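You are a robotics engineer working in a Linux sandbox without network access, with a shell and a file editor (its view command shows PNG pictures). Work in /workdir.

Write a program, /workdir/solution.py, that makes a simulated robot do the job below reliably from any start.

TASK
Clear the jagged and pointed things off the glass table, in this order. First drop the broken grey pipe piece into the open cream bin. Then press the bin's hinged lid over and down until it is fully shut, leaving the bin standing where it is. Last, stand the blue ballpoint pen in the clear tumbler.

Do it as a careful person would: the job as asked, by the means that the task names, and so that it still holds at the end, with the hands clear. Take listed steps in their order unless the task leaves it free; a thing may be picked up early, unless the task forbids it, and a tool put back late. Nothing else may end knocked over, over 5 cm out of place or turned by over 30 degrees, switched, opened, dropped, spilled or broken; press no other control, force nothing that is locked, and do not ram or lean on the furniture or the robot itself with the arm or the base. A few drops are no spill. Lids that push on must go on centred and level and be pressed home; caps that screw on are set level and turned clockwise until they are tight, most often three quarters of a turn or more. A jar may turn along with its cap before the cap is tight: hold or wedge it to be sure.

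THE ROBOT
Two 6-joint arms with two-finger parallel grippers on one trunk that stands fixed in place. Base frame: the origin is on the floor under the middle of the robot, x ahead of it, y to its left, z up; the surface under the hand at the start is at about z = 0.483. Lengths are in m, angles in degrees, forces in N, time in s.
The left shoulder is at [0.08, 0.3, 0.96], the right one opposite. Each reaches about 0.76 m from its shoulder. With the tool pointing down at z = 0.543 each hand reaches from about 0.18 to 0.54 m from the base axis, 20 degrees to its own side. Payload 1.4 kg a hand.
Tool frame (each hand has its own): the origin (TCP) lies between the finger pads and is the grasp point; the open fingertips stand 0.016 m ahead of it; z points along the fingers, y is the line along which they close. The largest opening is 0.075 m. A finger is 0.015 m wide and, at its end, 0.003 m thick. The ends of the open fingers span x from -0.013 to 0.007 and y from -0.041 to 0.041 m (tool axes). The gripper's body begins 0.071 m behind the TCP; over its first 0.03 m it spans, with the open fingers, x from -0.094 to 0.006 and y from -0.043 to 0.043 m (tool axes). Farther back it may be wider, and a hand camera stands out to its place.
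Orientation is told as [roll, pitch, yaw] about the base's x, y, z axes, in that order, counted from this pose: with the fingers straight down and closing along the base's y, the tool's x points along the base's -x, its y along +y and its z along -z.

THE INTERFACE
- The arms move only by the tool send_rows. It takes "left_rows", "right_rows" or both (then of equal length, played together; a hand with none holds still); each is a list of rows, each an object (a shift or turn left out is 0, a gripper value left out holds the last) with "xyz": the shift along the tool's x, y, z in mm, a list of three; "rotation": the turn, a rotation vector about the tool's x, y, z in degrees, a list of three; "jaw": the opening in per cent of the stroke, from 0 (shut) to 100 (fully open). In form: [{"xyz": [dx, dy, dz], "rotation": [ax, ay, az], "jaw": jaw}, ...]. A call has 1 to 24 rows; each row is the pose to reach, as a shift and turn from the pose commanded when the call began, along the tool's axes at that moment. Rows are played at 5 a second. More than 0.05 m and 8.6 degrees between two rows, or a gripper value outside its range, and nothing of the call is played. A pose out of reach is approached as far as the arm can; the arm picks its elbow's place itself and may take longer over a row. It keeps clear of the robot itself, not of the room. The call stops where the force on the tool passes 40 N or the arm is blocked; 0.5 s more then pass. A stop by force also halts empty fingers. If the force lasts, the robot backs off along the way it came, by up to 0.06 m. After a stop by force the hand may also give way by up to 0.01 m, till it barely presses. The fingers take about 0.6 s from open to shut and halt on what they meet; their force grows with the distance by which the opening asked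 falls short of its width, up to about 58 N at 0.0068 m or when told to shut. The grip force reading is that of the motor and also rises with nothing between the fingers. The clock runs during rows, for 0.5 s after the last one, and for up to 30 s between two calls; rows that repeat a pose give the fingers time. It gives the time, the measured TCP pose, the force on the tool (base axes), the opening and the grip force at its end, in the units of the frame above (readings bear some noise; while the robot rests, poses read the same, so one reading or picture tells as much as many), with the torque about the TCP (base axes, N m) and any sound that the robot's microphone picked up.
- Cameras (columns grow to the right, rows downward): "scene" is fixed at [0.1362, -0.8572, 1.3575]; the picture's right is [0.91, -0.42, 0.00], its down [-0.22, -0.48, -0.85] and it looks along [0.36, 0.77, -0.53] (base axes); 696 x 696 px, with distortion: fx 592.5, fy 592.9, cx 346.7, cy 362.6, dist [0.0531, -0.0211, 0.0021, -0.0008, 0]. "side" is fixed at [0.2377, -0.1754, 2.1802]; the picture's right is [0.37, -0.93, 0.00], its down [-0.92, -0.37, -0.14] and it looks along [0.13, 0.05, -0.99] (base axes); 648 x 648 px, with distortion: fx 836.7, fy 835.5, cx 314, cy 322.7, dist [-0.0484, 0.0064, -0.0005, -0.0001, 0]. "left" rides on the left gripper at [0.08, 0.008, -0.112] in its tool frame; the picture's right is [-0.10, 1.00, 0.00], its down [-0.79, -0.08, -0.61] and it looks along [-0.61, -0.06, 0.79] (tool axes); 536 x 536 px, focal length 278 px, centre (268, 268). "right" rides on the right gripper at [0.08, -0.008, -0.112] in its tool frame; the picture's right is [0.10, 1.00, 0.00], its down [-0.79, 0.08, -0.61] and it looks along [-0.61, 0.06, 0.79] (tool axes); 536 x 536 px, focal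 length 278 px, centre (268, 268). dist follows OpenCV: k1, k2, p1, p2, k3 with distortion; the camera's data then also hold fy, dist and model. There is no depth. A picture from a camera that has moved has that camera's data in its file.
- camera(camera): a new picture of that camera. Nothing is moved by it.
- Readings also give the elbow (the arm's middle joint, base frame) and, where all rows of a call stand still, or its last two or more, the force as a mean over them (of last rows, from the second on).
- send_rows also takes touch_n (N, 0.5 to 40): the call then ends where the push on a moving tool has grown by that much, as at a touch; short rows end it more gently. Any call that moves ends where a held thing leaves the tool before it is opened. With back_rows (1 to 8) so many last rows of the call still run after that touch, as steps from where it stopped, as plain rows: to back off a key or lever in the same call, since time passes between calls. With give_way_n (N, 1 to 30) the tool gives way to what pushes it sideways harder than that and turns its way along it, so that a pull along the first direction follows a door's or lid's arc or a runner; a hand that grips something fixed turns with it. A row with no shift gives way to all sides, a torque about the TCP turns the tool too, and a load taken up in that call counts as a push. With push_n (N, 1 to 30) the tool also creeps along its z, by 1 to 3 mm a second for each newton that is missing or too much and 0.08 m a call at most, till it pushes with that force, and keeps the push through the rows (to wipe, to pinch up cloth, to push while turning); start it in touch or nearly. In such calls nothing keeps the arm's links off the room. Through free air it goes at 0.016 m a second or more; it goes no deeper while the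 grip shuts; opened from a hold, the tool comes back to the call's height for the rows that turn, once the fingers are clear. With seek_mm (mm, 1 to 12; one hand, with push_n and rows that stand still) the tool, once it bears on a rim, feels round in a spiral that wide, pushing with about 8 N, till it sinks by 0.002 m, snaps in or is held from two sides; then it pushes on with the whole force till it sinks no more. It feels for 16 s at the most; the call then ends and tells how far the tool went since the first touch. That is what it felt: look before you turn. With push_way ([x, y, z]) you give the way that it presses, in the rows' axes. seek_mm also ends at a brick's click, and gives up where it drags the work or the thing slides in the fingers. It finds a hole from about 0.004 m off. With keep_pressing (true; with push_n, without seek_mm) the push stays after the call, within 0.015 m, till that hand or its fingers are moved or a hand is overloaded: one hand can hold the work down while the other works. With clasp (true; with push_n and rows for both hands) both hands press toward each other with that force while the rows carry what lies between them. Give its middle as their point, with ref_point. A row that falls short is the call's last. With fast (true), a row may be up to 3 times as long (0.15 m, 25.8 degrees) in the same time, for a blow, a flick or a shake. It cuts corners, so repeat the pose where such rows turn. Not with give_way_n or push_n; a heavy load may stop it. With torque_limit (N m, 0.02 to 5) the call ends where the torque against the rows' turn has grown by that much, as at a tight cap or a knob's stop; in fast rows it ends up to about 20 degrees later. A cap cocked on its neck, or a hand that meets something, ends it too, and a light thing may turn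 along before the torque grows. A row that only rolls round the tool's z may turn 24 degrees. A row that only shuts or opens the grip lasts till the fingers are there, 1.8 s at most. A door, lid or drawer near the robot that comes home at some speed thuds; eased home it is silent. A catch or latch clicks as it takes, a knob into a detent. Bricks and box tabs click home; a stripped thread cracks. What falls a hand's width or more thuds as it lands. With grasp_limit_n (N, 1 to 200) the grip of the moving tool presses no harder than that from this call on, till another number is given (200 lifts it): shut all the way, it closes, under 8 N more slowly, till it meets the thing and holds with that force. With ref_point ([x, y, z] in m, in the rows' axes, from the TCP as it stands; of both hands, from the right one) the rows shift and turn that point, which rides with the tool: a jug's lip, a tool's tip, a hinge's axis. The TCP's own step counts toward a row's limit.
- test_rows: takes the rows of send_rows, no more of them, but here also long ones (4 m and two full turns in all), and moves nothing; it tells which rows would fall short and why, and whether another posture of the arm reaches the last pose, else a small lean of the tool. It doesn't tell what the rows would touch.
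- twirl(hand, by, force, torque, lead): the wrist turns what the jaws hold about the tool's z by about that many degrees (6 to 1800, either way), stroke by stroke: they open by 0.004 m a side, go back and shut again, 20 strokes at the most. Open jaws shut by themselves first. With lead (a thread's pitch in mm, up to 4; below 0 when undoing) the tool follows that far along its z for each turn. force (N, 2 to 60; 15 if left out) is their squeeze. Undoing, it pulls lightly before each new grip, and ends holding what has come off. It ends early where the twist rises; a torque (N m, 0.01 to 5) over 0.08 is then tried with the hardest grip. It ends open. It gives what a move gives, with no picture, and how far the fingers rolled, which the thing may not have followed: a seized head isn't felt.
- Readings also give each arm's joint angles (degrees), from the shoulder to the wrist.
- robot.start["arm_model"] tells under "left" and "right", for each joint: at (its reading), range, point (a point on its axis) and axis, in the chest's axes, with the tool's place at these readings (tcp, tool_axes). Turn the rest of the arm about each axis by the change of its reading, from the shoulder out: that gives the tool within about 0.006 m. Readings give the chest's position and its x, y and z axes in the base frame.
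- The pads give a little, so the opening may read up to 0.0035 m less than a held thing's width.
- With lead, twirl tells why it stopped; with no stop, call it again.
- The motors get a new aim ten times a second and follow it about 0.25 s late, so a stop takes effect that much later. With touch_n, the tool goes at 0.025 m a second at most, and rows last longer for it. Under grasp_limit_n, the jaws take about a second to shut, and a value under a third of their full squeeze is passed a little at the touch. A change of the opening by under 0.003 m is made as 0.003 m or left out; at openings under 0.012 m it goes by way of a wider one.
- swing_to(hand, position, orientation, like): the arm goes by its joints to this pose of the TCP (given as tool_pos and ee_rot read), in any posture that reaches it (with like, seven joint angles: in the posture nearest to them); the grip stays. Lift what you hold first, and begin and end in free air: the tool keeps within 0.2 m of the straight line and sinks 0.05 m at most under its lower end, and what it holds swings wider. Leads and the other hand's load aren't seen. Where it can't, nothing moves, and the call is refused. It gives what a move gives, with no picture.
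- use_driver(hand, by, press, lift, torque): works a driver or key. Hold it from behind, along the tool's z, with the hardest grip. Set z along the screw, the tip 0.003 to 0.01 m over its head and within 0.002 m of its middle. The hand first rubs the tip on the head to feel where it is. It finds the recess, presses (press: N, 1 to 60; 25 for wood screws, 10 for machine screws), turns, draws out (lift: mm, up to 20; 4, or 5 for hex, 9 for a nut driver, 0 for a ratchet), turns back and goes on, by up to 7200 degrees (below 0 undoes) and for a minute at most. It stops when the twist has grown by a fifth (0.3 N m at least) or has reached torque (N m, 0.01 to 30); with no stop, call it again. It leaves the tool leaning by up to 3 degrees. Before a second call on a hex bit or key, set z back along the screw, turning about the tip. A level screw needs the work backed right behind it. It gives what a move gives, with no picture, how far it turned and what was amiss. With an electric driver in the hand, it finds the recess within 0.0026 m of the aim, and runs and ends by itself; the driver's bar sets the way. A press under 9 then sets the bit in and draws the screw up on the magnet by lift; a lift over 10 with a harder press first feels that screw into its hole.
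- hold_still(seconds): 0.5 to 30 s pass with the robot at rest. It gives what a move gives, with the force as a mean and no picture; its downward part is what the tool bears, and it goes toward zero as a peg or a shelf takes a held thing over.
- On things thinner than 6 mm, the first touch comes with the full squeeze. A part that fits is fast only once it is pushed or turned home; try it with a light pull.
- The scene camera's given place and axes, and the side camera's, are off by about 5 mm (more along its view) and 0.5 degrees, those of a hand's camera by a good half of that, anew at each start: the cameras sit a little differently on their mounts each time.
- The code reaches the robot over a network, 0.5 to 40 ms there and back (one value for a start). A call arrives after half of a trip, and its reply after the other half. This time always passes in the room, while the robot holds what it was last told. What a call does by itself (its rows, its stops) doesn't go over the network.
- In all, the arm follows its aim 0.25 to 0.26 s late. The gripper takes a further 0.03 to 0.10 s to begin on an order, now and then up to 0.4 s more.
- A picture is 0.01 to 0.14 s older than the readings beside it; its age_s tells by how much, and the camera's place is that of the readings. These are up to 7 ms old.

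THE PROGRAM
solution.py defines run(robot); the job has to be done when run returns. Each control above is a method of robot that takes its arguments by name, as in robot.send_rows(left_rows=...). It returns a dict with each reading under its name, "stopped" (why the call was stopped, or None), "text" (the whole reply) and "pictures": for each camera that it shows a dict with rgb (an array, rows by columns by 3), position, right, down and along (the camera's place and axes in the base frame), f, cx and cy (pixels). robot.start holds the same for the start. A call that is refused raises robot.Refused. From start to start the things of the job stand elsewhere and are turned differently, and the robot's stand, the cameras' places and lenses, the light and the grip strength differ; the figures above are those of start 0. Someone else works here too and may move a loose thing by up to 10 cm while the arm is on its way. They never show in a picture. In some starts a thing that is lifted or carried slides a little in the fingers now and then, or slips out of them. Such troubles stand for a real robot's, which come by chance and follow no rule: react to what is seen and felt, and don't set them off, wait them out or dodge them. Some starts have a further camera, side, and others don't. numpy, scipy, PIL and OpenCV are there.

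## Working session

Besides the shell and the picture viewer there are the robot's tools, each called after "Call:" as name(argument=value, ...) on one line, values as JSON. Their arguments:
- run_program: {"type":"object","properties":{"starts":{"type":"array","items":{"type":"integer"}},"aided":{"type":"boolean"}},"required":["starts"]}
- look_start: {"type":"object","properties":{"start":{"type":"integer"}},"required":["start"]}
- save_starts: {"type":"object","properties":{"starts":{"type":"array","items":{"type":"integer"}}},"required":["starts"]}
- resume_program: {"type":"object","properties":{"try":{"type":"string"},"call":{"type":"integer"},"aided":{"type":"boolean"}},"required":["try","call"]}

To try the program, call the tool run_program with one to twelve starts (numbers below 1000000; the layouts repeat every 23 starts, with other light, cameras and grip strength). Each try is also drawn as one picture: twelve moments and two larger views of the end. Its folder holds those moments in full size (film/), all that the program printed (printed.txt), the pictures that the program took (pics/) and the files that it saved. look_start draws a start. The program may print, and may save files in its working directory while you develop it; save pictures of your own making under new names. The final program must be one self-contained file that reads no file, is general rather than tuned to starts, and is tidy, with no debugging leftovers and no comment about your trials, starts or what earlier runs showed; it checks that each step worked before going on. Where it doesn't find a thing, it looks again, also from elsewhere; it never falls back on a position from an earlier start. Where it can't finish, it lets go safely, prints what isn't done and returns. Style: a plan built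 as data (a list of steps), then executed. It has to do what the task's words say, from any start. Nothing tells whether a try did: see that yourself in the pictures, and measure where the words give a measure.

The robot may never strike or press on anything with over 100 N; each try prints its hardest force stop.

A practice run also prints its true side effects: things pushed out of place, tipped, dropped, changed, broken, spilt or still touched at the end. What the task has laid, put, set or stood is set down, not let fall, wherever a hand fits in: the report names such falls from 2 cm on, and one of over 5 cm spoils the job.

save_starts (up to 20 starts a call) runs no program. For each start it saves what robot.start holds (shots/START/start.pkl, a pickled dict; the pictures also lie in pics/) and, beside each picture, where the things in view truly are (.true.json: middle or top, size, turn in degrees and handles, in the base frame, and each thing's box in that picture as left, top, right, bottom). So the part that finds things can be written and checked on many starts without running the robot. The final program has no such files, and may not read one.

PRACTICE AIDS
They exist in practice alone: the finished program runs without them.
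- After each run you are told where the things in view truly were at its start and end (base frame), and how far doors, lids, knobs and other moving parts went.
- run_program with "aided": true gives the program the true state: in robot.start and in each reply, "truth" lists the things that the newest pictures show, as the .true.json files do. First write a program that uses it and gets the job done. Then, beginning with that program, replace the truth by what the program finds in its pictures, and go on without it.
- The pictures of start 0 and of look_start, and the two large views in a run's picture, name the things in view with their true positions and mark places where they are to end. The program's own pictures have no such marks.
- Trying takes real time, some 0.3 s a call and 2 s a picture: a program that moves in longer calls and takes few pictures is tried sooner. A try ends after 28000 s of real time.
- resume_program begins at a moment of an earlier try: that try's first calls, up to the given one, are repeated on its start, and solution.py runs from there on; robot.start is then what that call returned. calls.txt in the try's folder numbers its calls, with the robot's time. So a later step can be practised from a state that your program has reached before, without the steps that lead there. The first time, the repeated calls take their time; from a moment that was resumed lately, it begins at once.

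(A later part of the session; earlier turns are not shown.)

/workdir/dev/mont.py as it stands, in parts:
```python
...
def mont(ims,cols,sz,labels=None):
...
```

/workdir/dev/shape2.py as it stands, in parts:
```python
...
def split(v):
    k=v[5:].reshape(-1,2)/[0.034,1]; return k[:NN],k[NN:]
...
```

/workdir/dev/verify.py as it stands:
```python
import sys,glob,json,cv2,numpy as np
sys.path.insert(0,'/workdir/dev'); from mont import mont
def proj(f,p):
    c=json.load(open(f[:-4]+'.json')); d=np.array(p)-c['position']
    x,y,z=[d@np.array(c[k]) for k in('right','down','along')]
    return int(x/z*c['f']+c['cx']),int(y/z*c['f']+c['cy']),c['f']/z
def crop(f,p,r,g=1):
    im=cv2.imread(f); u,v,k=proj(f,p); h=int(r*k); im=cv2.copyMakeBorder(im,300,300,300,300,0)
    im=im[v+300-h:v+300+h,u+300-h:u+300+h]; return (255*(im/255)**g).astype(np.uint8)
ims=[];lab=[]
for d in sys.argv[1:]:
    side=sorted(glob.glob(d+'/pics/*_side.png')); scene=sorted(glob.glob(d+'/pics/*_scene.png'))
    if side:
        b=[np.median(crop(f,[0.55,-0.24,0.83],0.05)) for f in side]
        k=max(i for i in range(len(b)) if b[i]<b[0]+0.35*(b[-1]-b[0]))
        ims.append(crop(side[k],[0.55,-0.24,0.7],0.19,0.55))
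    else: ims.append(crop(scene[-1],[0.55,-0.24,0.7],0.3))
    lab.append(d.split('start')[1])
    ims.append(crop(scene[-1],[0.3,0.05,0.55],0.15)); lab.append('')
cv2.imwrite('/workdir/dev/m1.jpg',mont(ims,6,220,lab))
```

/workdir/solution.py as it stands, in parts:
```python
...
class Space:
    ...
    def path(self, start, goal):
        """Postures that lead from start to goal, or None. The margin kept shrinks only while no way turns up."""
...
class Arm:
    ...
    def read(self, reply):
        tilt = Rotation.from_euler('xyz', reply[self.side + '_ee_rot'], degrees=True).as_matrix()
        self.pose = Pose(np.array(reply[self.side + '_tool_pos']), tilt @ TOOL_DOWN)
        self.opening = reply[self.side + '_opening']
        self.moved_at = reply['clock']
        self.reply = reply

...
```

View /workdir/dev/m1.jpg

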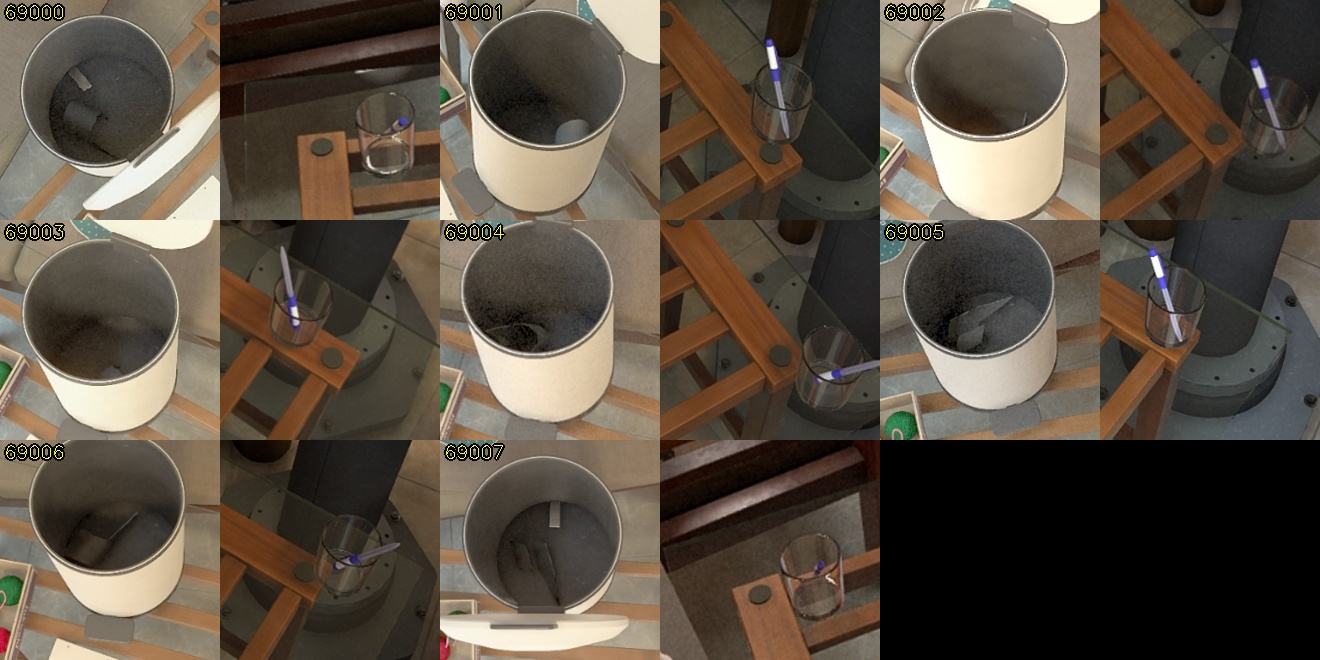

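Call:
run_program(starts=[69008,69009,69010,69011,69012,69013,69014,69015])

```text
start 69008: the program ran to its end; ended at 214 s after 98 calls; force stops 0; side effects: none; picture: runs/033_start69008/film.png
truly, at the start (base frame, m): broken pipe piece middle [0.287, -0.087, 0.51], turned 135.0 degrees; bin top [0.55, -0.28, 0.507], turned 180.0 degrees; pedal bin lid middle [0.55, -0.428, 0.957], turned to 94.0 degrees (shut 0.0, open 94.0); ballpoint pen middle [0.477, -0.044, 0.488], turned -59.0 degrees; tumbler top [0.331, 0.091, 0.495], turned 134.0 degrees; mobile phone middle [0.564, 0.333, 0.584], turned 160.0 degrees; phone side key middle [0.587, 0.293, 0.584], slid to -0.0 (shut 0.0, open 0.001); pedal bin middle [0.55, -0.28, 0.656], turned 180.0 degrees; pedal middle [0.55, -0.13, 0.522], turned to -0.0 degrees (shut 0.0, open 6.0); tumbler middle [0.331, 0.091, 0.529], turned 134.0 degrees
truly, at the end (base frame, m): pedal bin lid middle [0.55, -0.279, 0.846], turned to -0.0 degrees (shut 0.0, open 94.0); ballpoint pen middle [0.323, 0.083, 0.551], turned 40.0 degrees; tumbler top [0.331, 0.091, 0.495], turned 134.0 degrees; plastic bag middle [0.184, 0.47, 0.412]
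truly, parts that move: pedal bin lid turns from 0 (shut) to 94 (open) degrees: 94 at the start, -0 to 94 on the way, -0 at the end; phone side key slides from 0 (shut) to 1 (open) mm: -0 at the start, -0 to -0 on the way, -0 at the end; pedal turns from 0 (shut) to 6 (open) degrees: -0 at the start, -0 to -0 on the way, -0 at the end
The job is done.

start 69009: the program ran to its end; ended at 209 s after 93 calls; force stops 0; side effects: none; picture: runs/033_start69009/film.png
truly, at the start (base frame, m): broken pipe piece middle [0.329, -0.123, 0.51], turned 96.0 degrees; bin top [0.55, -0.23, 0.507], turned 180.0 degrees; pedal bin lid middle [0.55, -0.378, 0.957], turned to 94.0 degrees (shut 0.0, open 94.0); ballpoint pen middle [0.437, 0.046, 0.488], turned -93.0 degrees; tumbler top [0.36, 0.008, 0.495], turned -89.0 degrees; mobile phone middle [0.564, 0.383, 0.584], turned 160.0 degrees; pedal bin middle [0.55, -0.23, 0.656], turned 180.0 degrees
truly, at the end (base frame, m): pedal bin lid middle [0.55, -0.229, 0.846], turned to -0.0 degrees (shut 0.0, open 94.0); ballpoint pen middle [0.371, 0.002, 0.551], turned 128.0 degrees; tumbler top [0.36, 0.008, 0.495], turned -89.0 degrees; plastic bag middle [0.184, 0.52, 0.412]
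truly, parts that move: pedal bin lid turns from 0 (shut) to 94 (open) degrees: 94 at the start, -0 to 94 on the way, -0 at the end; pedal turns from 0 (shut) to 6 (open) degrees: -0 at the start, -0 to -0 on the way, -0 at the end; phone side key slides from 0 (shut) to 1 (open) mm: -0 at the start, -0 to -0 on the way, -0 at the end
The job is done.

start 69010: the program ran to its end; ended at 197 s after 87 calls; force stops 0; side effects: none; picture: runs/033_start69010/film.png
truly, at the start (base frame, m): broken pipe piece middle [0.262, -0.206, 0.51], turned 133.0 degrees; pedal bin lid middle [0.55, -0.378, 0.957], turned to 94.0 degrees (shut 0.0, open 94.0); ballpoint pen middle [0.413, -0.023, 0.488], turned 33.0 degrees; tumbler top [0.273, 0.077, 0.495], turned -171.0 degrees; mobile phone middle [0.564, 0.383, 0.584], turned 160.0 degrees; phone side key middle [0.587, 0.343, 0.584], slid to -0.0 (shut 0.0, open 0.001); pedal bin middle [0.55, -0.23, 0.656], turned 180.0 degrees
truly, at the end (base frame, m): pedal bin lid middle [0.55, -0.229, 0.846], turned to -0.0 degrees (shut 0.0, open 94.0); ballpoint pen middle [0.273, 0.067, 0.551], turned 89.0 degrees; tumbler top [0.273, 0.077, 0.495], turned -171.0 degrees
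truly, parts that move: pedal bin lid turns from 0 (shut) to 94 (open) degrees: 94 at the start, -0 to 94 on the way, -0 at the end; phone side key slides from 0 (shut) to 1 (open) mm: -0 at the start, -0 to -0 on the way, -0 at the end; pedal turns from 0 (shut) to 6 (open) degrees: -0 at the start, -0 to -0 on the way, -0 at the end
The job is done.

start 69011: the program ran to its end; ended at 255 s after 115 calls; force stops 0; side effects: none; picture: runs/033_start69011/film.png
truly, at the start (base frame, m): broken pipe piece middle [0.296, -0.092, 0.51], turned 131.0 degrees; bin top [0.55, -0.23, 0.507], turned 180.0 degrees; pedal bin lid middle [0.55, -0.378, 0.957], turned to 94.0 degrees (shut 0.0, open 94.0); ballpoint pen middle [0.44, 0.088, 0.488], turned 137.0 degrees; tumbler top [0.312, 0.103, 0.495], turned 30.0 degrees; mobile phone middle [0.564, 0.383, 0.584], turned 160.0 degrees; pedal bin middle [0.55, -0.23, 0.656], turned 180.0 degrees; tumbler middle [0.312, 0.103, 0.529], turned 30.0 degrees
truly, at the end (base frame, m): pedal bin lid middle [0.55, -0.229, 0.846], turned to -0.0 degrees (shut 0.0, open 94.0); ballpoint pen middle [0.309, 0.113, 0.551], turned -73.0 degrees; tumbler top [0.312, 0.103, 0.495], turned 30.0 degrees; mobile phone middle [0.564, 0.383, 0.584], turned 160.0 degrees
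truly, parts that move: pedal bin lid turns from 0 (shut) to 94 (open) degrees: 94 at the start, -0 to 94 on the way, -0 at the end; pedal turns from 0 (shut) to 6 (open) degrees: -0 at the start, -0 to -0 on the way, -0 at the end
take_pen: the left arm is held back
The job is done.

start 69012: the program ran to its end; ended at 231 s after 97 calls; force stops 0; side effects: none; picture: runs/033_start69012/film.png
truly, at the start (base frame, m): broken pipe piece middle [0.343, -0.161, 0.51], turned 12.0 degrees; bin top [0.546, -0.313, 0.507], turned 5.0 degrees; pedal bin lid middle [0.533, -0.166, 0.957], turned to 94.0 degrees (shut 0.0, open 94.0); ballpoint pen middle [0.474, 0.017, 0.488], turned -111.0 degrees; tumbler top [0.259, 0.018, 0.495], turned 0.0 degrees; mobile phone middle [0.564, 0.333, 0.584], turned 160.0 degrees; pedal bin middle [0.546, -0.313, 0.656], turned 5.0 degrees; pedal middle [0.559, -0.462, 0.522], turned to -0.0 degrees (shut 0.0, open 6.0)
truly, at the end (base frame, m): pedal bin lid middle [0.546, -0.314, 0.846], turned to -0.0 degrees (shut 0.0, open 94.0); ballpoint pen middle [0.25, 0.001, 0.556], turned 56.0 degrees; tumbler top [0.259, 0.018, 0.495], turned 0.0 degrees; plastic bag middle [0.184, 0.47, 0.412]
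truly, parts that move: pedal bin lid turns from 0 (shut) to 94 (open) degrees: 94 at the start, -0 to 94 on the way, -0 at the end; pedal turns from 0 (shut) to 6 (open) degrees: -0 at the start, -0 to -0 on the way, -0 at the end
The job is done.

start 69013: the program ran to its end; ended at 209 s after 95 calls; force stops 0; side effects: none; picture: runs/033_start69013/film.png
truly, at the start (base frame, m): broken pipe piece middle [0.277, -0.24, 0.51], turned 171.0 degrees; bin top [0.557, -0.233, 0.507], turned 169.0 degrees; pedal bin lid middle [0.528, -0.378, 0.957], turned to 94.0 degrees (shut 0.0, open 94.0); ballpoint pen middle [0.372, 0.012, 0.488], turned -124.0 degrees; tumbler top [0.258, 0.014, 0.495], turned -161.0 degrees; mobile phone middle [0.564, 0.383, 0.584], turned 160.0 degrees; pedal bin middle [0.557, -0.233, 0.656], turned 169.0 degrees
truly, at the end (base frame, m): pedal bin lid middle [0.557, -0.232, 0.846], turned to -0.0 degrees (shut 0.0, open 94.0); ballpoint pen middle [0.258, 0.003, 0.552], turned 70.0 degrees; tumbler top [0.258, 0.014, 0.495], turned -161.0 degrees
truly, parts that move: pedal bin lid turns from 0 (shut) to 94 (open) degrees: 94 at the start, -0 to 94 on the way, -0 at the end; pedal turns from 0 (shut) to 6 (open) degrees: -0 at the start, -0 to -0 on the way, -0 at the end
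The job is done.

start 69014: the program ran to its end; ended at 250 s after 104 calls; force stops 0; side effects: none; picture: runs/033_start69014/film.png
truly, at the start (base frame, m): broken pipe piece middle [0.307, -0.213, 0.51], turned 96.0 degrees; pedal bin lid middle [0.55, -0.378, 0.957], turned to 94.0 degrees (shut 0.0, open 94.0); ballpoint pen middle [0.418, 0.056, 0.488], turned -131.0 degrees; tumbler top [0.253, 0.053, 0.495], turned 175.0 degrees; mobile phone middle [0.564, 0.383, 0.584], turned 160.0 degrees; pedal bin middle [0.55, -0.23, 0.656], turned 180.0 degrees
truly, at the end (base frame, m): pedal bin lid middle [0.55, -0.229, 0.846], turned to -0.0 degrees (shut 0.0, open 94.0); ballpoint pen middle [0.249, 0.043, 0.551], turned 73.0 degrees; tumbler top [0.253, 0.053, 0.495], turned 175.0 degrees; mobile phone middle [0.564, 0.383, 0.584], turned 160.0 degrees
truly, parts that move: pedal bin lid turns from 0 (shut) to 94 (open) degrees: 94 at the start, -0 to 94 on the way, -0 at the end; pedal turns from 0 (shut) to 6 (open) degrees: -0 at the start, -0 to -0 on the way, -0 at the end
take_pipe: the pipe piece is no longer where it was seen
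The job is done.

start 69015: the program ran to its end; ended at 208 s after 91 calls; force stops 0; side effects: none; picture: runs/033_start69015/film.png
truly, at the start (base frame, m): broken pipe piece middle [0.274, -0.157, 0.51], turned 113.0 degrees; bin top [0.55, -0.23, 0.507], turned 180.0 degrees; pedal bin lid middle [0.55, -0.378, 0.957], turned to 94.0 degrees (shut 0.0, open 94.0); ballpoint pen middle [0.42, 0.039, 0.488], turned -57.0 degrees; tumbler top [0.306, -0.012, 0.495], turned -130.0 degrees; mobile phone middle [0.564, 0.383, 0.584], turned 160.0 degrees; pedal bin middle [0.55, -0.23, 0.656], turned 180.0 degrees
truly, at the end (base frame, m): pedal bin lid middle [0.55, -0.229, 0.846], turned to -0.0 degrees (shut 0.0, open 94.0); ballpoint pen middle [0.298, -0.02, 0.551], turned 45.0 degrees; tumbler top [0.306, -0.012, 0.495], turned -130.0 degrees
truly, parts that move: pedal bin lid turns from 0 (shut) to 94 (open) degrees: 94 at the start, -0 to 94 on the way, -0 at the end; pedal turns from 0 (shut) to 6 (open) degrees: -0 at the start, -0 to -0 on the way, -0 at the end
The job is done.
```

```bash
cd /workdir; python dev/verify.py runs/033_*; cp dev/m1.jpg dev/m2.jpg; ls runs/033_start69011/pics/*.png | xargs -n1 basename | tr '\n' ' '; echo; sed -n 48,92p runs/033_start69011/calls.txt | tr '\n' ';'; echo; cat src/30_arm.py
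```

```text
000_left.png 000_right.png 000_scene.png 000_side.png 001_scene.png 002_side.png 009_right.png 013_right.png 015_right.png 021_scene.png 022_side.png 026_scene.png 027_side.png 034_scene.png 035_side.png 036_scene.png 037_side.png 047_scene.png 048_side.png 061_scene.png 062_side.png 063_scene.png 064_side.png 070_left.png 072_left.png 075_left.png 088_scene.png 089_side.png 096_right.png 099_right.png 102_right.png 112_scene.png 113_side.png 119_left.png 123_left.png 125_left.png 128_left.png 138_scene.png 139_side.png 
48 107.0 s camera;49 107.1 s camera;50 107.5 s camera;51 107.6 s camera;52 124.6 s send_rows;53 130.2 s send_rows;54 131.8 s send_rows;55 131.8 s camera;56 133.2 s send_rows;57 133.2 s camera;58 134.7 s send_rows;59 135.4 s send_rows;60 135.4 s camera;61 136.9 s send_rows;62 137.8 s send_rows;63 139.9 s send_rows;64 140.8 s send_rows;65 141.8 s send_rows;66 142.7 s send_rows;67 144.8 s send_rows;68 145.7 s send_rows;69 151.3 s send_rows;70 152.8 s send_rows;71 152.8 s camera;72 152.9 s camera;73 169.8 s send_rows;74 175.4 s send_rows;75 180.7 s send_rows;76 182.6 s send_rows;77 182.6 s camera;78 184.1 s send_rows;79 184.8 s send_rows;80 184.8 s camera;81 186.2 s send_rows;82 186.9 s send_rows;83 187.0 s camera;84 188.6 s send_rows;85 189.5 s send_rows;86 191.6 s send_rows;87 192.9 s send_rows;88 195.1 s send_rows;89 196.2 s send_rows;90 197.7 s send_rows;91 198.8 s send_rows;92 198.8 s camera;
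# ---------------------------------------------------------------- moving an arm

NO_BIAS = Pose(np.zeros(3), np.eye(3))


def eye_of(picture):
    return Pose(np.array(picture['position']), np.stack([picture[k] for k in ('right', 'down', 'along')], 1))


class Arm:
    """One arm: its last readings, the pose that it was last told, and its moves."""

    def __init__(self, robot, side, cameras):
        self.robot, self.side = robot, side
        self.linkage = Linkage(robot.start, side)
        self.load = np.zeros((0, 4))
        self.read(robot.start)
        self.told = self.pose
        self.bias = NO_BIAS
        self.way_out = None
        self.shunned = []
        self.mount = self.pose.inverse() @ eye_of(robot.start['pictures'][side])
        self.rest = self.resting_posture([eye_of(robot.start['pictures'][name]).p for name in cameras])

    def resting_posture(self, eyes):
        """A folded posture, swung as far aside as it takes to leave the table in view from these places."""
        spots = np.column_stack(combinations(np.arange(0.22, 0.5, 0.03), np.arange(-0.3, 0.18, 0.03), [TABLE]))

        def drawback(posture):
            centres, radii = self.balls(posture)
            hidden = [(segment_distance(centres[:, None], eye, spots) < radii[:, None]).any(0) for eye in eyes]
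            return np.mean(hidden) + 0.001 * abs(posture[0])

        outward = 1 if self.side == 'left' else -1
        return min((np.array([outward * swing, 5, 112, 58, 0, 0], float) for swing in (50, 65, 80)), key=drawback)

    def read(self, reply):
        tilt = Rotation.from_euler('xyz', reply[self.side + '_ee_rot'], degrees=True).as_matrix()
        self.pose = Pose(np.array(reply[self.side + '_tool_pos']), tilt @ TOOL_DOWN)
        self.opening = reply[self.side + '_opening']
        self.force = np.array(reply[self.side + '_contact_force'])  # DBG
        self.moved_at = reply['clock']
        self.reply = reply

    @property
    def posture(self):
        return self.linkage.postures([self.told])[0]

    def shape(self):
        return np.vstack([hand_balls(self.opening), self.load])

    def balls(self, postures=None, loaded=True):
        """Centres and radii of balls over the arm, as it stands or in all of these postures."""
        hand = self.shape() if loaded else hand_balls(self.opening)
        centres, radii, _ = self.linkage.balls(self.posture if postures is None else postures, hand)
        return centres.reshape(-1, 3), np.tile(radii, len(centres))

    def play(self, poses, jaw=None, **options):
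        """Runs through the poses. Pressing shifts the robot's command, so what was told is kept near what is read."""
        for first in range(0, len(poses), 24):
            part = poses[first:first + 24]
            steps = [self.told.inverse() @ pose for pose in part]
            rows = [{'xyz': (1000 * s.p).tolist(), 'rotation': turn_of(s.R).tolist()} for s in steps]
            if jaw is not None:
                rows = [dict(row, jaw=100 * jaw / STROKE) for row in rows]
            self.read(self.robot.send_rows(**{self.side + '_rows': rows}, **options))
            stopped = self.reply['stopped']
            if not (stopped or 'push_n' in options or self.pose.near(part[-1], 0.07, 15)):
                stopped = 'it is far from where it was sent'
            self.told = self.pose if stopped or 'out of reach' in self.reply['text'] else part[-1]
            DBG('play', self.side, len(part), 'p', self.pose.p, 'err', np.round(1000 * (self.pose.p - part[-1].p), 1), np.round(turn_of(self.pose.R @ part[-1].R.T), 1), 'F', self.force, 'o', self.opening, stopped, extra(self.reply))
            if stopped:
                raise Trouble(f'the {self.side} arm stopped: {stopped}')
        if np.linalg.norm(self.pose.p - self.told.p) > 0.008:
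            self.told = Pose(self.pose.p, self.told.R)

    def line(self, goal, step=0.02, **options):
        self.play(self.told.line_to(goal, step, 250 * step), **options)

    def grip(self, opening, **options):
        self.play([self.told] * 2, jaw=opening, **options)

    def press(self, way, force):
        """Creeps along the way till the tool presses with about that force."""
        self.play([self.told] * 8, push_n=force, push_way=(self.told.R.T @ way).tolist())

    @property
    def true_pose(self):
        return Pose(self.pose.p + self.bias.p, self.bias.R @ self.pose.R)

    def note_eye(self, eye):
        """Learns from where the hand's camera truly is how the tool differs from its readings."""
        true = eye @ self.mount.inverse()
        self.bias = Pose(true.p - self.pose.p, true.R @ self.pose.R.T)

    def feel_table(self):
        """Sets the fingertips on the table. As the camera misjudged its distance, so it did that of what lies there.

        Gives how far along the table that lies beyond where it was seen.
        """
        self.press(-UP, 3)
        tool = self.true_pose
        tips = tool.place([(x, side * self.opening / 2, FINGERTIP) for x in (-0.005, 0.005) for side in (-1, 1)])
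        sight = tips.mean(0) - (tool @ self.mount).p
        return (sight / sight[2] - UP) * (tips[:, 2].min() + 0.002 - TABLE)

    def reach(self, goal, within=0.003):
        """Brings the tool truly to the goal, making up for its bias and for the sag of the joints.

        With a nearly straight elbow the sag is left as it is: small corrections would take wide swings of the joints.
        """
        aim = Pose(goal.p - self.bias.p, self.bias.R.T @ goal.R)
        for gain in (1.0, 0.8, 0.8):
            twist = turn(gain * turn_of(aim.R @ self.pose.R.T))
            self.line(Pose(self.told.p + gain * (aim.p - self.pose.p), twist @ self.told.R), 0.012)
            miss = np.linalg.norm(aim.p - self.pose.p)
            if miss > 0.018:
                raise Trouble(f'the {self.side} arm is held back')
            if miss < within or self.posture[2] < 28:
                break
        DBG('reach', 'elbow %.0f' % self.posture[2], np.round(1000 * (self.pose.p - aim.p), 1), np.round(turn_of(self.pose.R @ aim.R.T), 1))

    def withdraw(self, goal):
        """Goes straight to the goal from where the tool may be pressing on something."""
        for _ in range(3):
            self.line(goal, 0.012)
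            if self.pose.near(goal, 0.012, 10):
                return

    def follow(self, way, step=0.026):
        """Runs along a chain of postures, slowly at its ends and at its bends, which the arm would otherwise cut."""
        legs = [np.linspace(a, b, int(np.abs(b - a).max() * 4) + 1, endpoint=False) for a, b in zip(way, way[1:])]
        dense = np.vstack(legs + [way[-1]])
        p, axes, _ = self.linkage.forward(dense)
        turned = np.degrees(Rotation.from_matrix(axes[:-1].transpose(0, 2, 1) @ axes[1:]).magnitude())
        moves = np.diff(dense, axis=0)
        cost = np.maximum.reduce([np.linalg.norm(np.diff(p, axis=0), axis=1) / step, turned / (230 * step),
                                  np.abs(moves).max(1) / (230 * step)])
        cost[1:] += 2.5 * np.linalg.norm(np.diff(unit(moves + 1e-9), axis=0), axis=1)
        total = np.r_[0, np.cumsum(cost)]
        n = math.ceil(total[-1]) + 1
        marks = (np.r_[np.arange(n - 1) + 0.5, n - 1] / max(n - 1, 1)) * total[-1] if n > 1 else total[-1:]
        picks = np.minimum(np.searchsorted(total, marks), len(dense) - 1)
        self.bias, self.way_out = NO_BIAS, None
        self.play([Pose(p[k], axes[k]) for k in picks])
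        if not self.pose.near(Pose(p[-1], axes[-1]), 0.04, 15):
            raise Trouble(f'the {self.side} arm fell short')
```

View /workdir/dev/m2.jpg

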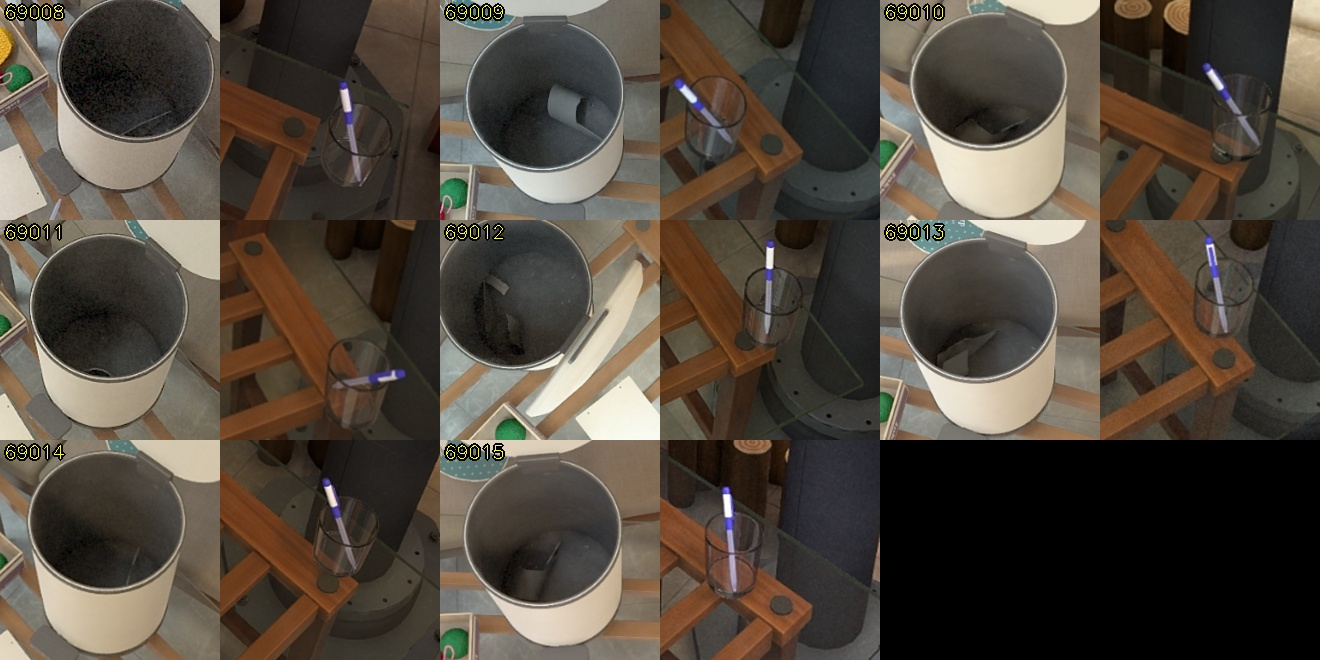

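View /workdir/runs/033_start69011/film.png

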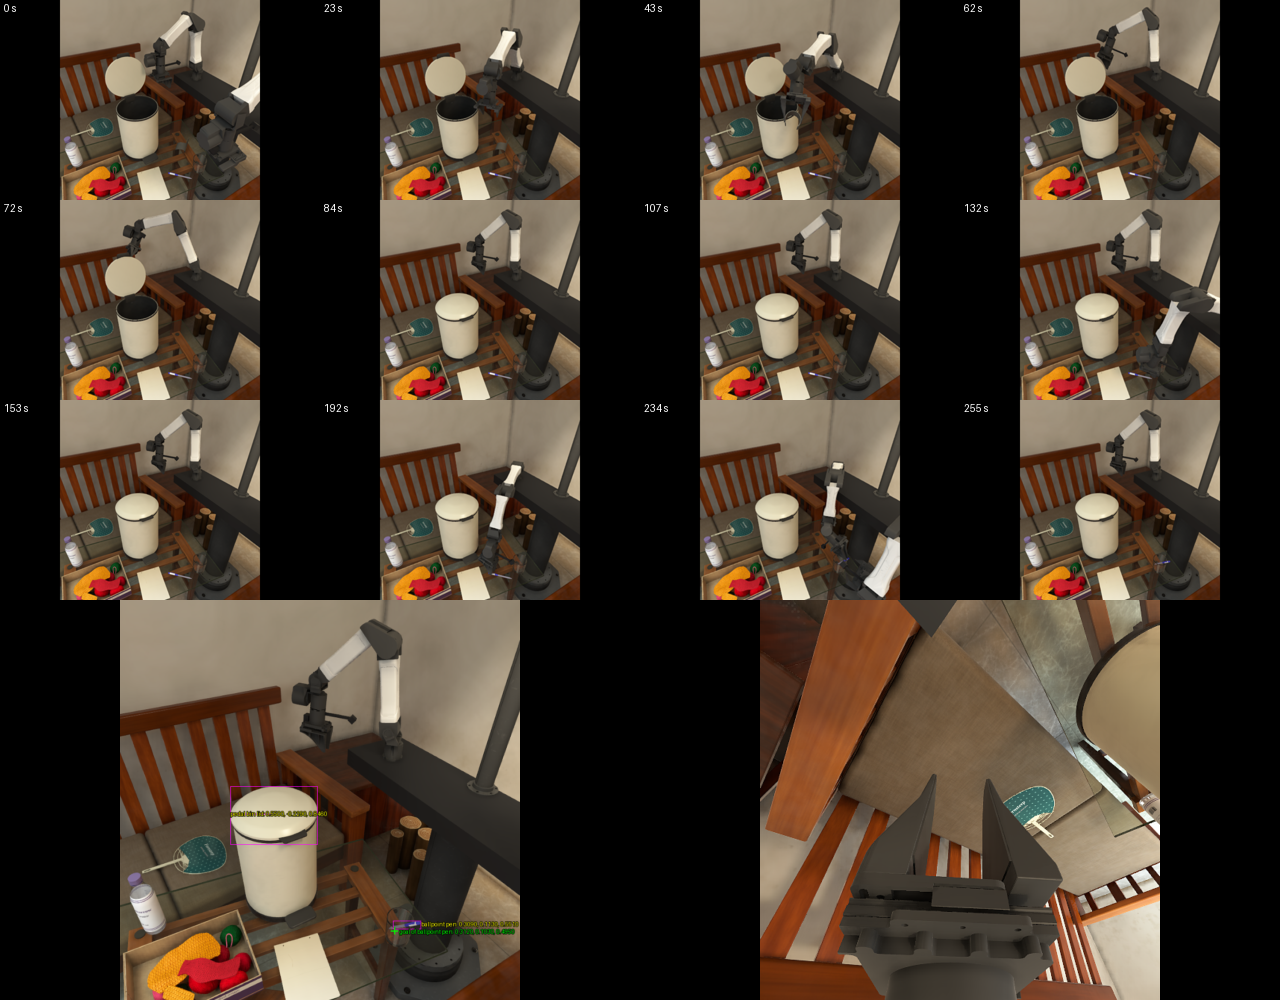

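Call:
run_program(starts=[69016,69017,69018,69019,69020,69021,69022])

```text
start 69016: the program ran to its end; ended at 243 s after 103 calls; force stops 0; side effects: none; picture: runs/034_start69016/film.png
truly, at the start (base frame, m): broken pipe piece middle [0.298, -0.137, 0.51], turned 166.0 degrees; pedal bin lid middle [0.55, -0.378, 0.957], turned to 94.0 degrees (shut 0.0, open 94.0); ballpoint pen middle [0.429, 0.092, 0.488], turned 69.0 degrees; tumbler top [0.331, 0.113, 0.495], turned -14.0 degrees; mobile phone middle [0.564, 0.383, 0.584], turned 160.0 degrees; pedal bin middle [0.55, -0.23, 0.656], turned 180.0 degrees; tumbler middle [0.331, 0.113, 0.529], turned -14.0 degrees
truly, at the end (base frame, m): pedal bin lid middle [0.55, -0.229, 0.846], turned to -0.0 degrees (shut 0.0, open 94.0); ballpoint pen middle [0.321, 0.111, 0.552], turned -1.0 degrees
truly, parts that move: pedal bin lid turns from 0 (shut) to 94 (open) degrees: 94 at the start, -0 to 94 on the way, -0 at the end; pedal turns from 0 (shut) to 6 (open) degrees: -0 at the start, -0 to -0 on the way, -0 at the end
take_pen: the pen is no longer where it was seen
The job is done.

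start 69017: the program ran to its end; ended at 425 s after 159 calls; force stops 0; side effects: none; picture: runs/034_start69017/film.png
truly, at the start (base frame, m): broken pipe piece middle [0.425, -0.05, 0.51], turned -86.0 degrees; bin top [0.55, -0.23, 0.507], turned 180.0 degrees; pedal bin lid middle [0.55, -0.378, 0.957], turned to 94.0 degrees (shut 0.0, open 94.0); ballpoint pen middle [0.453, 0.123, 0.488], turned -121.0 degrees; tumbler top [0.321, 0.137, 0.495], turned 139.0 degrees; mobile phone middle [0.564, 0.383, 0.584], turned 160.0 degrees; pedal bin middle [0.55, -0.23, 0.656], turned 180.0 degrees; tumbler middle [0.321, 0.137, 0.529], turned 139.0 degrees
truly, at the end (base frame, m): pedal bin lid middle [0.55, -0.229, 0.846], turned to -0.0 degrees (shut 0.0, open 94.0); ballpoint pen middle [0.321, 0.159, 0.559], turned 88.0 degrees; tumbler top [0.321, 0.137, 0.495], turned 139.0 degrees
truly, parts that move: pedal bin lid turns from 0 (shut) to 94 (open) degrees: 94 at the start, -0 to 94 on the way, -0 at the end; pedal turns from 0 (shut) to 6 (open) degrees: -0 at the start, -0 to -0 on the way, -0 at the end
drop_pipe: the right arm stopped: stopped in row 7 (right hand): the held thing left the tool; the commanded pose is now the measured one
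stand_pen: the pen cannot be brought into the tumbler in view of the other hand
stand_pen: the pen cannot be brought into the tumbler in view of the other hand
The job is done.

start 69018: the program ran to its end; ended at 219 s after 91 calls; force stops 0; side effects: none; picture: runs/034_start69018/film.png
truly, at the start (base frame, m): broken pipe piece middle [0.298, -0.166, 0.51], turned 90.0 degrees; pedal bin lid middle [0.55, -0.428, 0.957], turned to 94.0 degrees (shut 0.0, open 94.0); ballpoint pen middle [0.346, 0.029, 0.488], turned 12.0 degrees; tumbler top [0.33, -0.062, 0.495], turned -103.0 degrees; mobile phone middle [0.564, 0.333, 0.584], turned 160.0 degrees; pedal bin middle [0.55, -0.28, 0.656], turned 180.0 degrees; pedal middle [0.55, -0.13, 0.522], turned to -0.0 degrees (shut 0.0, open 6.0); tumbler middle [0.33, -0.062, 0.529], turned -103.0 degrees
truly, at the end (base frame, m): pedal bin lid middle [0.55, -0.279, 0.846], turned to -0.0 degrees (shut 0.0, open 94.0); ballpoint pen middle [0.337, -0.086, 0.559], turned -79.0 degrees; tumbler top [0.33, -0.062, 0.495], turned -103.0 degrees
truly, parts that move: pedal bin lid turns from 0 (shut) to 94 (open) degrees: 94 at the start, -0 to 94 on the way, -0 at the end; pedal turns from 0 (shut) to 6 (open) degrees: -0 at the start, -0 to -0 on the way, -0 at the end
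The job is done.

start 69019: the program ran to its end; ended at 230 s after 97 calls; force stops 0; side effects: none; picture: runs/034_start69019/film.png
truly, at the start (base frame, m): broken pipe piece middle [0.29, -0.213, 0.51], turned -172.0 degrees; pedal bin lid middle [0.575, -0.137, 0.957], turned to 94.0 degrees (shut 0.0, open 94.0); ballpoint pen middle [0.401, -0.051, 0.488], turned 147.0 degrees; tumbler top [0.223, -0.012, 0.495], turned -11.0 degrees; mobile phone middle [0.564, 0.333, 0.584], turned 160.0 degrees; pedal bin middle [0.567, -0.285, 0.656], turned -3.0 degrees; pedal middle [0.559, -0.435, 0.522], turned to -0.0 degrees (shut 0.0, open 6.0)
truly, at the end (base frame, m): pedal bin lid middle [0.567, -0.286, 0.846], turned to -0.0 degrees (shut 0.0, open 94.0); ballpoint pen middle [0.22, -0.002, 0.552], turned -73.0 degrees; tumbler top [0.223, -0.012, 0.495], turned -11.0 degrees
truly, parts that move: pedal bin lid turns from 0 (shut) to 94 (open) degrees: 94 at the start, -0 to 94 on the way, -0 at the end; pedal turns from 0 (shut) to 6 (open) degrees: -0 at the start, -0 to -0 on the way, -0 at the end
The job is done.

start 69020: the program ran to its end; ended at 213 s after 97 calls; force stops 0; side effects: none; picture: runs/034_start69020/film.png
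truly, at the start (base frame, m): broken pipe piece middle [0.288, -0.144, 0.51], turned 72.0 degrees; pedal bin lid middle [0.567, -0.333, 0.957], turned to 94.0 degrees (shut 0.0, open 94.0); ballpoint pen middle [0.439, -0.016, 0.488], turned -7.0 degrees; tumbler top [0.246, 0.096, 0.495], turned 69.0 degrees; mobile phone middle [0.564, 0.383, 0.584], turned 160.0 degrees; pedal bin middle [0.571, -0.185, 0.656], turned 179.0 degrees
truly, at the end (base frame, m): pedal bin lid middle [0.571, -0.184, 0.846], turned to -0.0 degrees (shut 0.0, open 94.0); ballpoint pen middle [0.242, 0.106, 0.551], turned -62.0 degrees; tumbler top [0.246, 0.096, 0.495], turned 69.0 degrees
truly, parts that move: pedal bin lid turns from 0 (shut) to 94 (open) degrees: 94 at the start, -0 to 94 on the way, -0 at the end; pedal turns from 0 (shut) to 6 (open) degrees: -0 at the start, -0 to -0 on the way, -0 at the end
The job is done.

start 69021: the program ran to its end; ended at 263 s after 107 calls; force stops 0; side effects: none; picture: runs/034_start69021/film.png
truly, at the start (base frame, m): broken pipe piece middle [0.297, -0.226, 0.51], turned 116.0 degrees; bin top [0.55, -0.23, 0.507], turned 180.0 degrees; pedal bin lid middle [0.55, -0.378, 0.957], turned to 94.0 degrees (shut 0.0, open 94.0); ballpoint pen middle [0.349, 0.142, 0.488], turned -8.0 degrees; tumbler top [0.35, 0.035, 0.495], turned 150.0 degrees; mobile phone middle [0.564, 0.383, 0.584], turned 160.0 degrees; pedal bin middle [0.55, -0.23, 0.656], turned 180.0 degrees
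truly, at the end (base frame, m): pedal bin lid middle [0.55, -0.229, 0.846], turned to -0.0 degrees (shut 0.0, open 94.0); ballpoint pen middle [0.35, 0.013, 0.558], turned -97.0 degrees; tumbler top [0.35, 0.035, 0.495], turned 150.0 degrees
truly, parts that move: pedal bin lid turns from 0 (shut) to 94 (open) degrees: 94 at the start, -0 to 94 on the way, -0 at the end; pedal turns from 0 (shut) to 6 (open) degrees: -0 at the start, -0 to -0 on the way, -0 at the end
take_pipe: the pipe piece is no longer where it was seen
The job is done.

start 69022: the program ran to its end; ended at 199 s after 90 calls; force stops 0; side effects: none; picture: runs/034_start69022/film.png
truly, at the start (base frame, m): broken pipe piece middle [0.326, -0.134, 0.51], turned 96.0 degrees; pedal bin lid middle [0.55, -0.378, 0.957], turned to 94.0 degrees (shut 0.0, open 94.0); ballpoint pen middle [0.438, 0.022, 0.488], turned -135.0 degrees; tumbler top [0.243, 0.082, 0.495], turned 62.0 degrees; mobile phone middle [0.564, 0.383, 0.584], turned 160.0 degrees; pedal bin middle [0.55, -0.23, 0.656], turned 180.0 degrees
truly, at the end (base frame, m): pedal bin lid middle [0.55, -0.229, 0.846], turned to -0.0 degrees (shut 0.0, open 94.0); ballpoint pen middle [0.244, 0.07, 0.552], turned 69.0 degrees; tumbler top [0.243, 0.082, 0.495], turned 62.0 degrees
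truly, parts that move: pedal bin lid turns from 0 (shut) to 94 (open) degrees: 94 at the start, -0 to 94 on the way, -0 at the end; pedal turns from 0 (shut) to 6 (open) degrees: -0 at the start, -0 to -0 on the way, -0 at the end
The job is done.
```

```bash
cd /workdir; python dev/verify.py runs/034_*; cp dev/m1.jpg dev/m2.jpg
python - <<'E'
import sys,glob,json,cv2,numpy as np
sys.path.insert(0,'dev'); from mont import mont
src=open('dev/verify.py').read().split('ims=[]')[0]; exec(src)
side=sorted(glob.glob('runs/034_start69017/pics/*_side.png'))[:8]
cv2.imwrite('dev/m3.jpg',mont([crop(f,[0.45,-0.12,0.65],0.3,0.6) for f in side],4,380,[f.split('/')[-1][:3] for f in side]))
E
cmp solution.py dev/solution_v3.py && echo final_unchanged; cmp solution.py runs/034_start69022/solution.py && echo same_as_run; grep -cE "DBG|pickle|imwrite|truth" solution.py; for d in runs/03[234]_*; do grep -v "job is done" $d/printed.txt | sed "s|^|${d##*start} |" | cut -c1-110; done
```

```text
final_unchanged
same_as_run
0
69001 take_pipe: the pipe piece is no longer where it was seen
69002 take_pipe: the pipe piece is no longer where it was seen
69003 take_pen: the pen is no longer where it was seen
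69011 take_pen: the left arm is held back
69014 take_pipe: the pipe piece is no longer where it was seen
69016 take_pen: the pen is no longer where it was seen
69017 drop_pipe: the right arm stopped: stopped in row 7 (right hand): the held thing left the tool; the comma
69017 stand_pen: the pen cannot be brought into the tumbler in view of the other hand
69017 stand_pen: the pen cannot be brought into the tumbler in view of the other hand
69021 take_pipe: the pipe piece is no longer where it was seen
```

View /workdir/dev/m2.jpg

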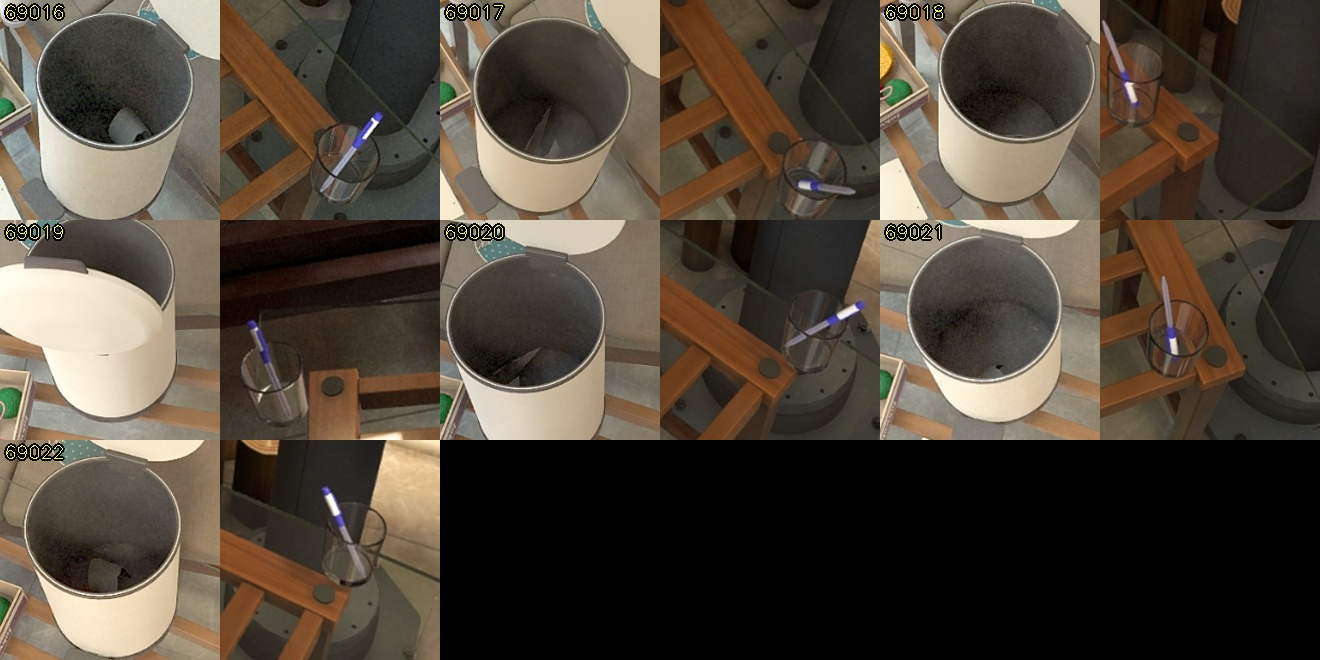

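View /workdir/dev/m3.jpg

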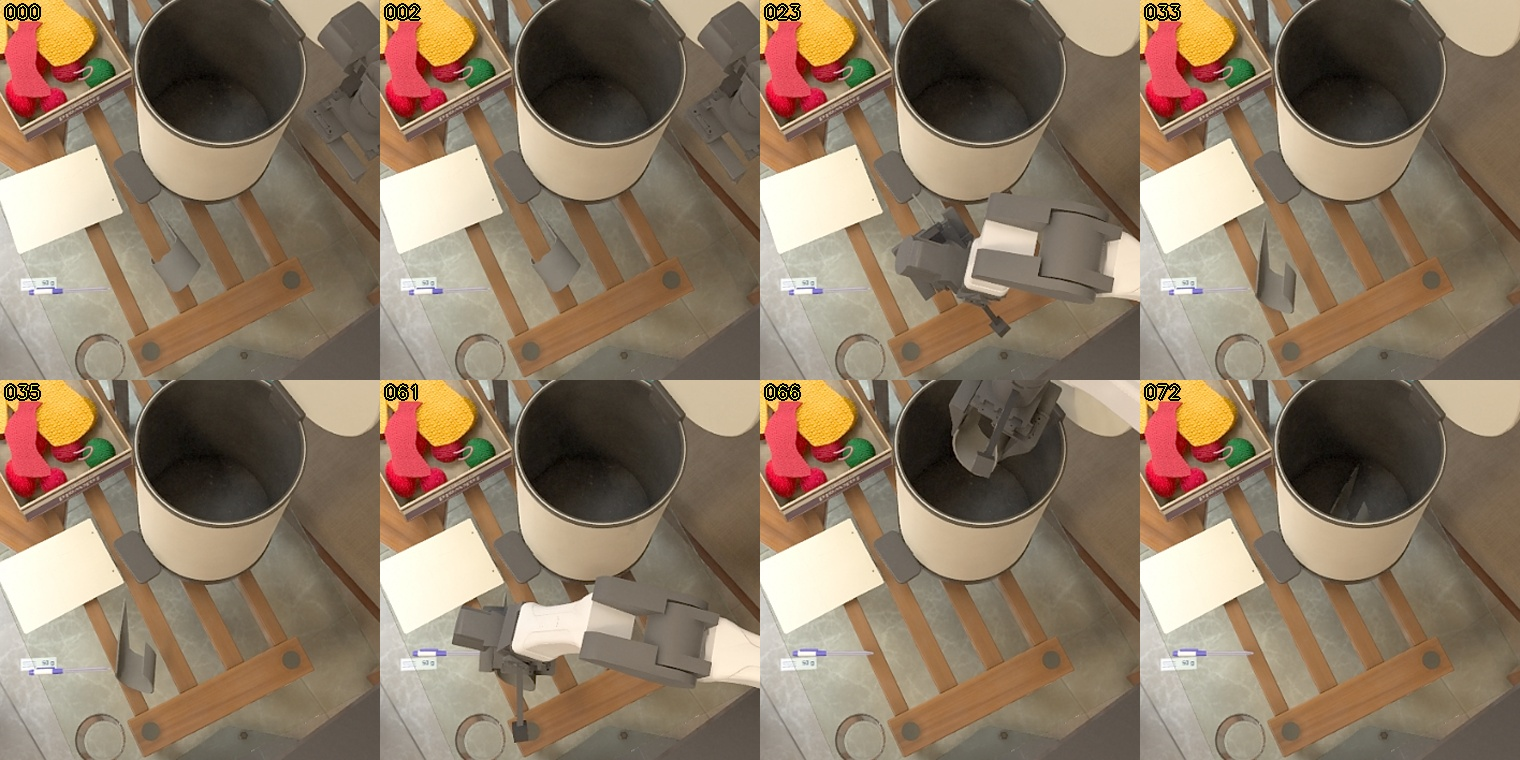

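```bash
cd /workdir; python - <<'E'
import sys,glob,json,cv2,numpy as np
sys.path.insert(0,'dev'); from mont import mont
exec(open('dev/verify.py').read().split('ims=[]')[0])
ims=[];lab=[]
for s in (69018,69019):
    sc=sorted(glob.glob(f'runs/034_start{s}/pics/*_scene.png')); sd=sorted(glob.glob(f'runs/034_start{s}/pics/*_side.png'))
    for f,p,r in ((sc[3],[0.55,-0.28,0.85],0.22),(sc[4],[0.55,-0.28,0.85],0.22),(sd[3],[0.5,-0.24,0.75],0.3),(sd[4],[0.5,-0.24,0.75],0.3)):
        ims.append(crop(f,p,r,0.6)); lab.append(f'{s} '+f.split('/')[-1][:-4])
cv2.imwrite('dev/m3.jpg',mont(ims,4,400,lab))
E
```

```text
(no output)
```

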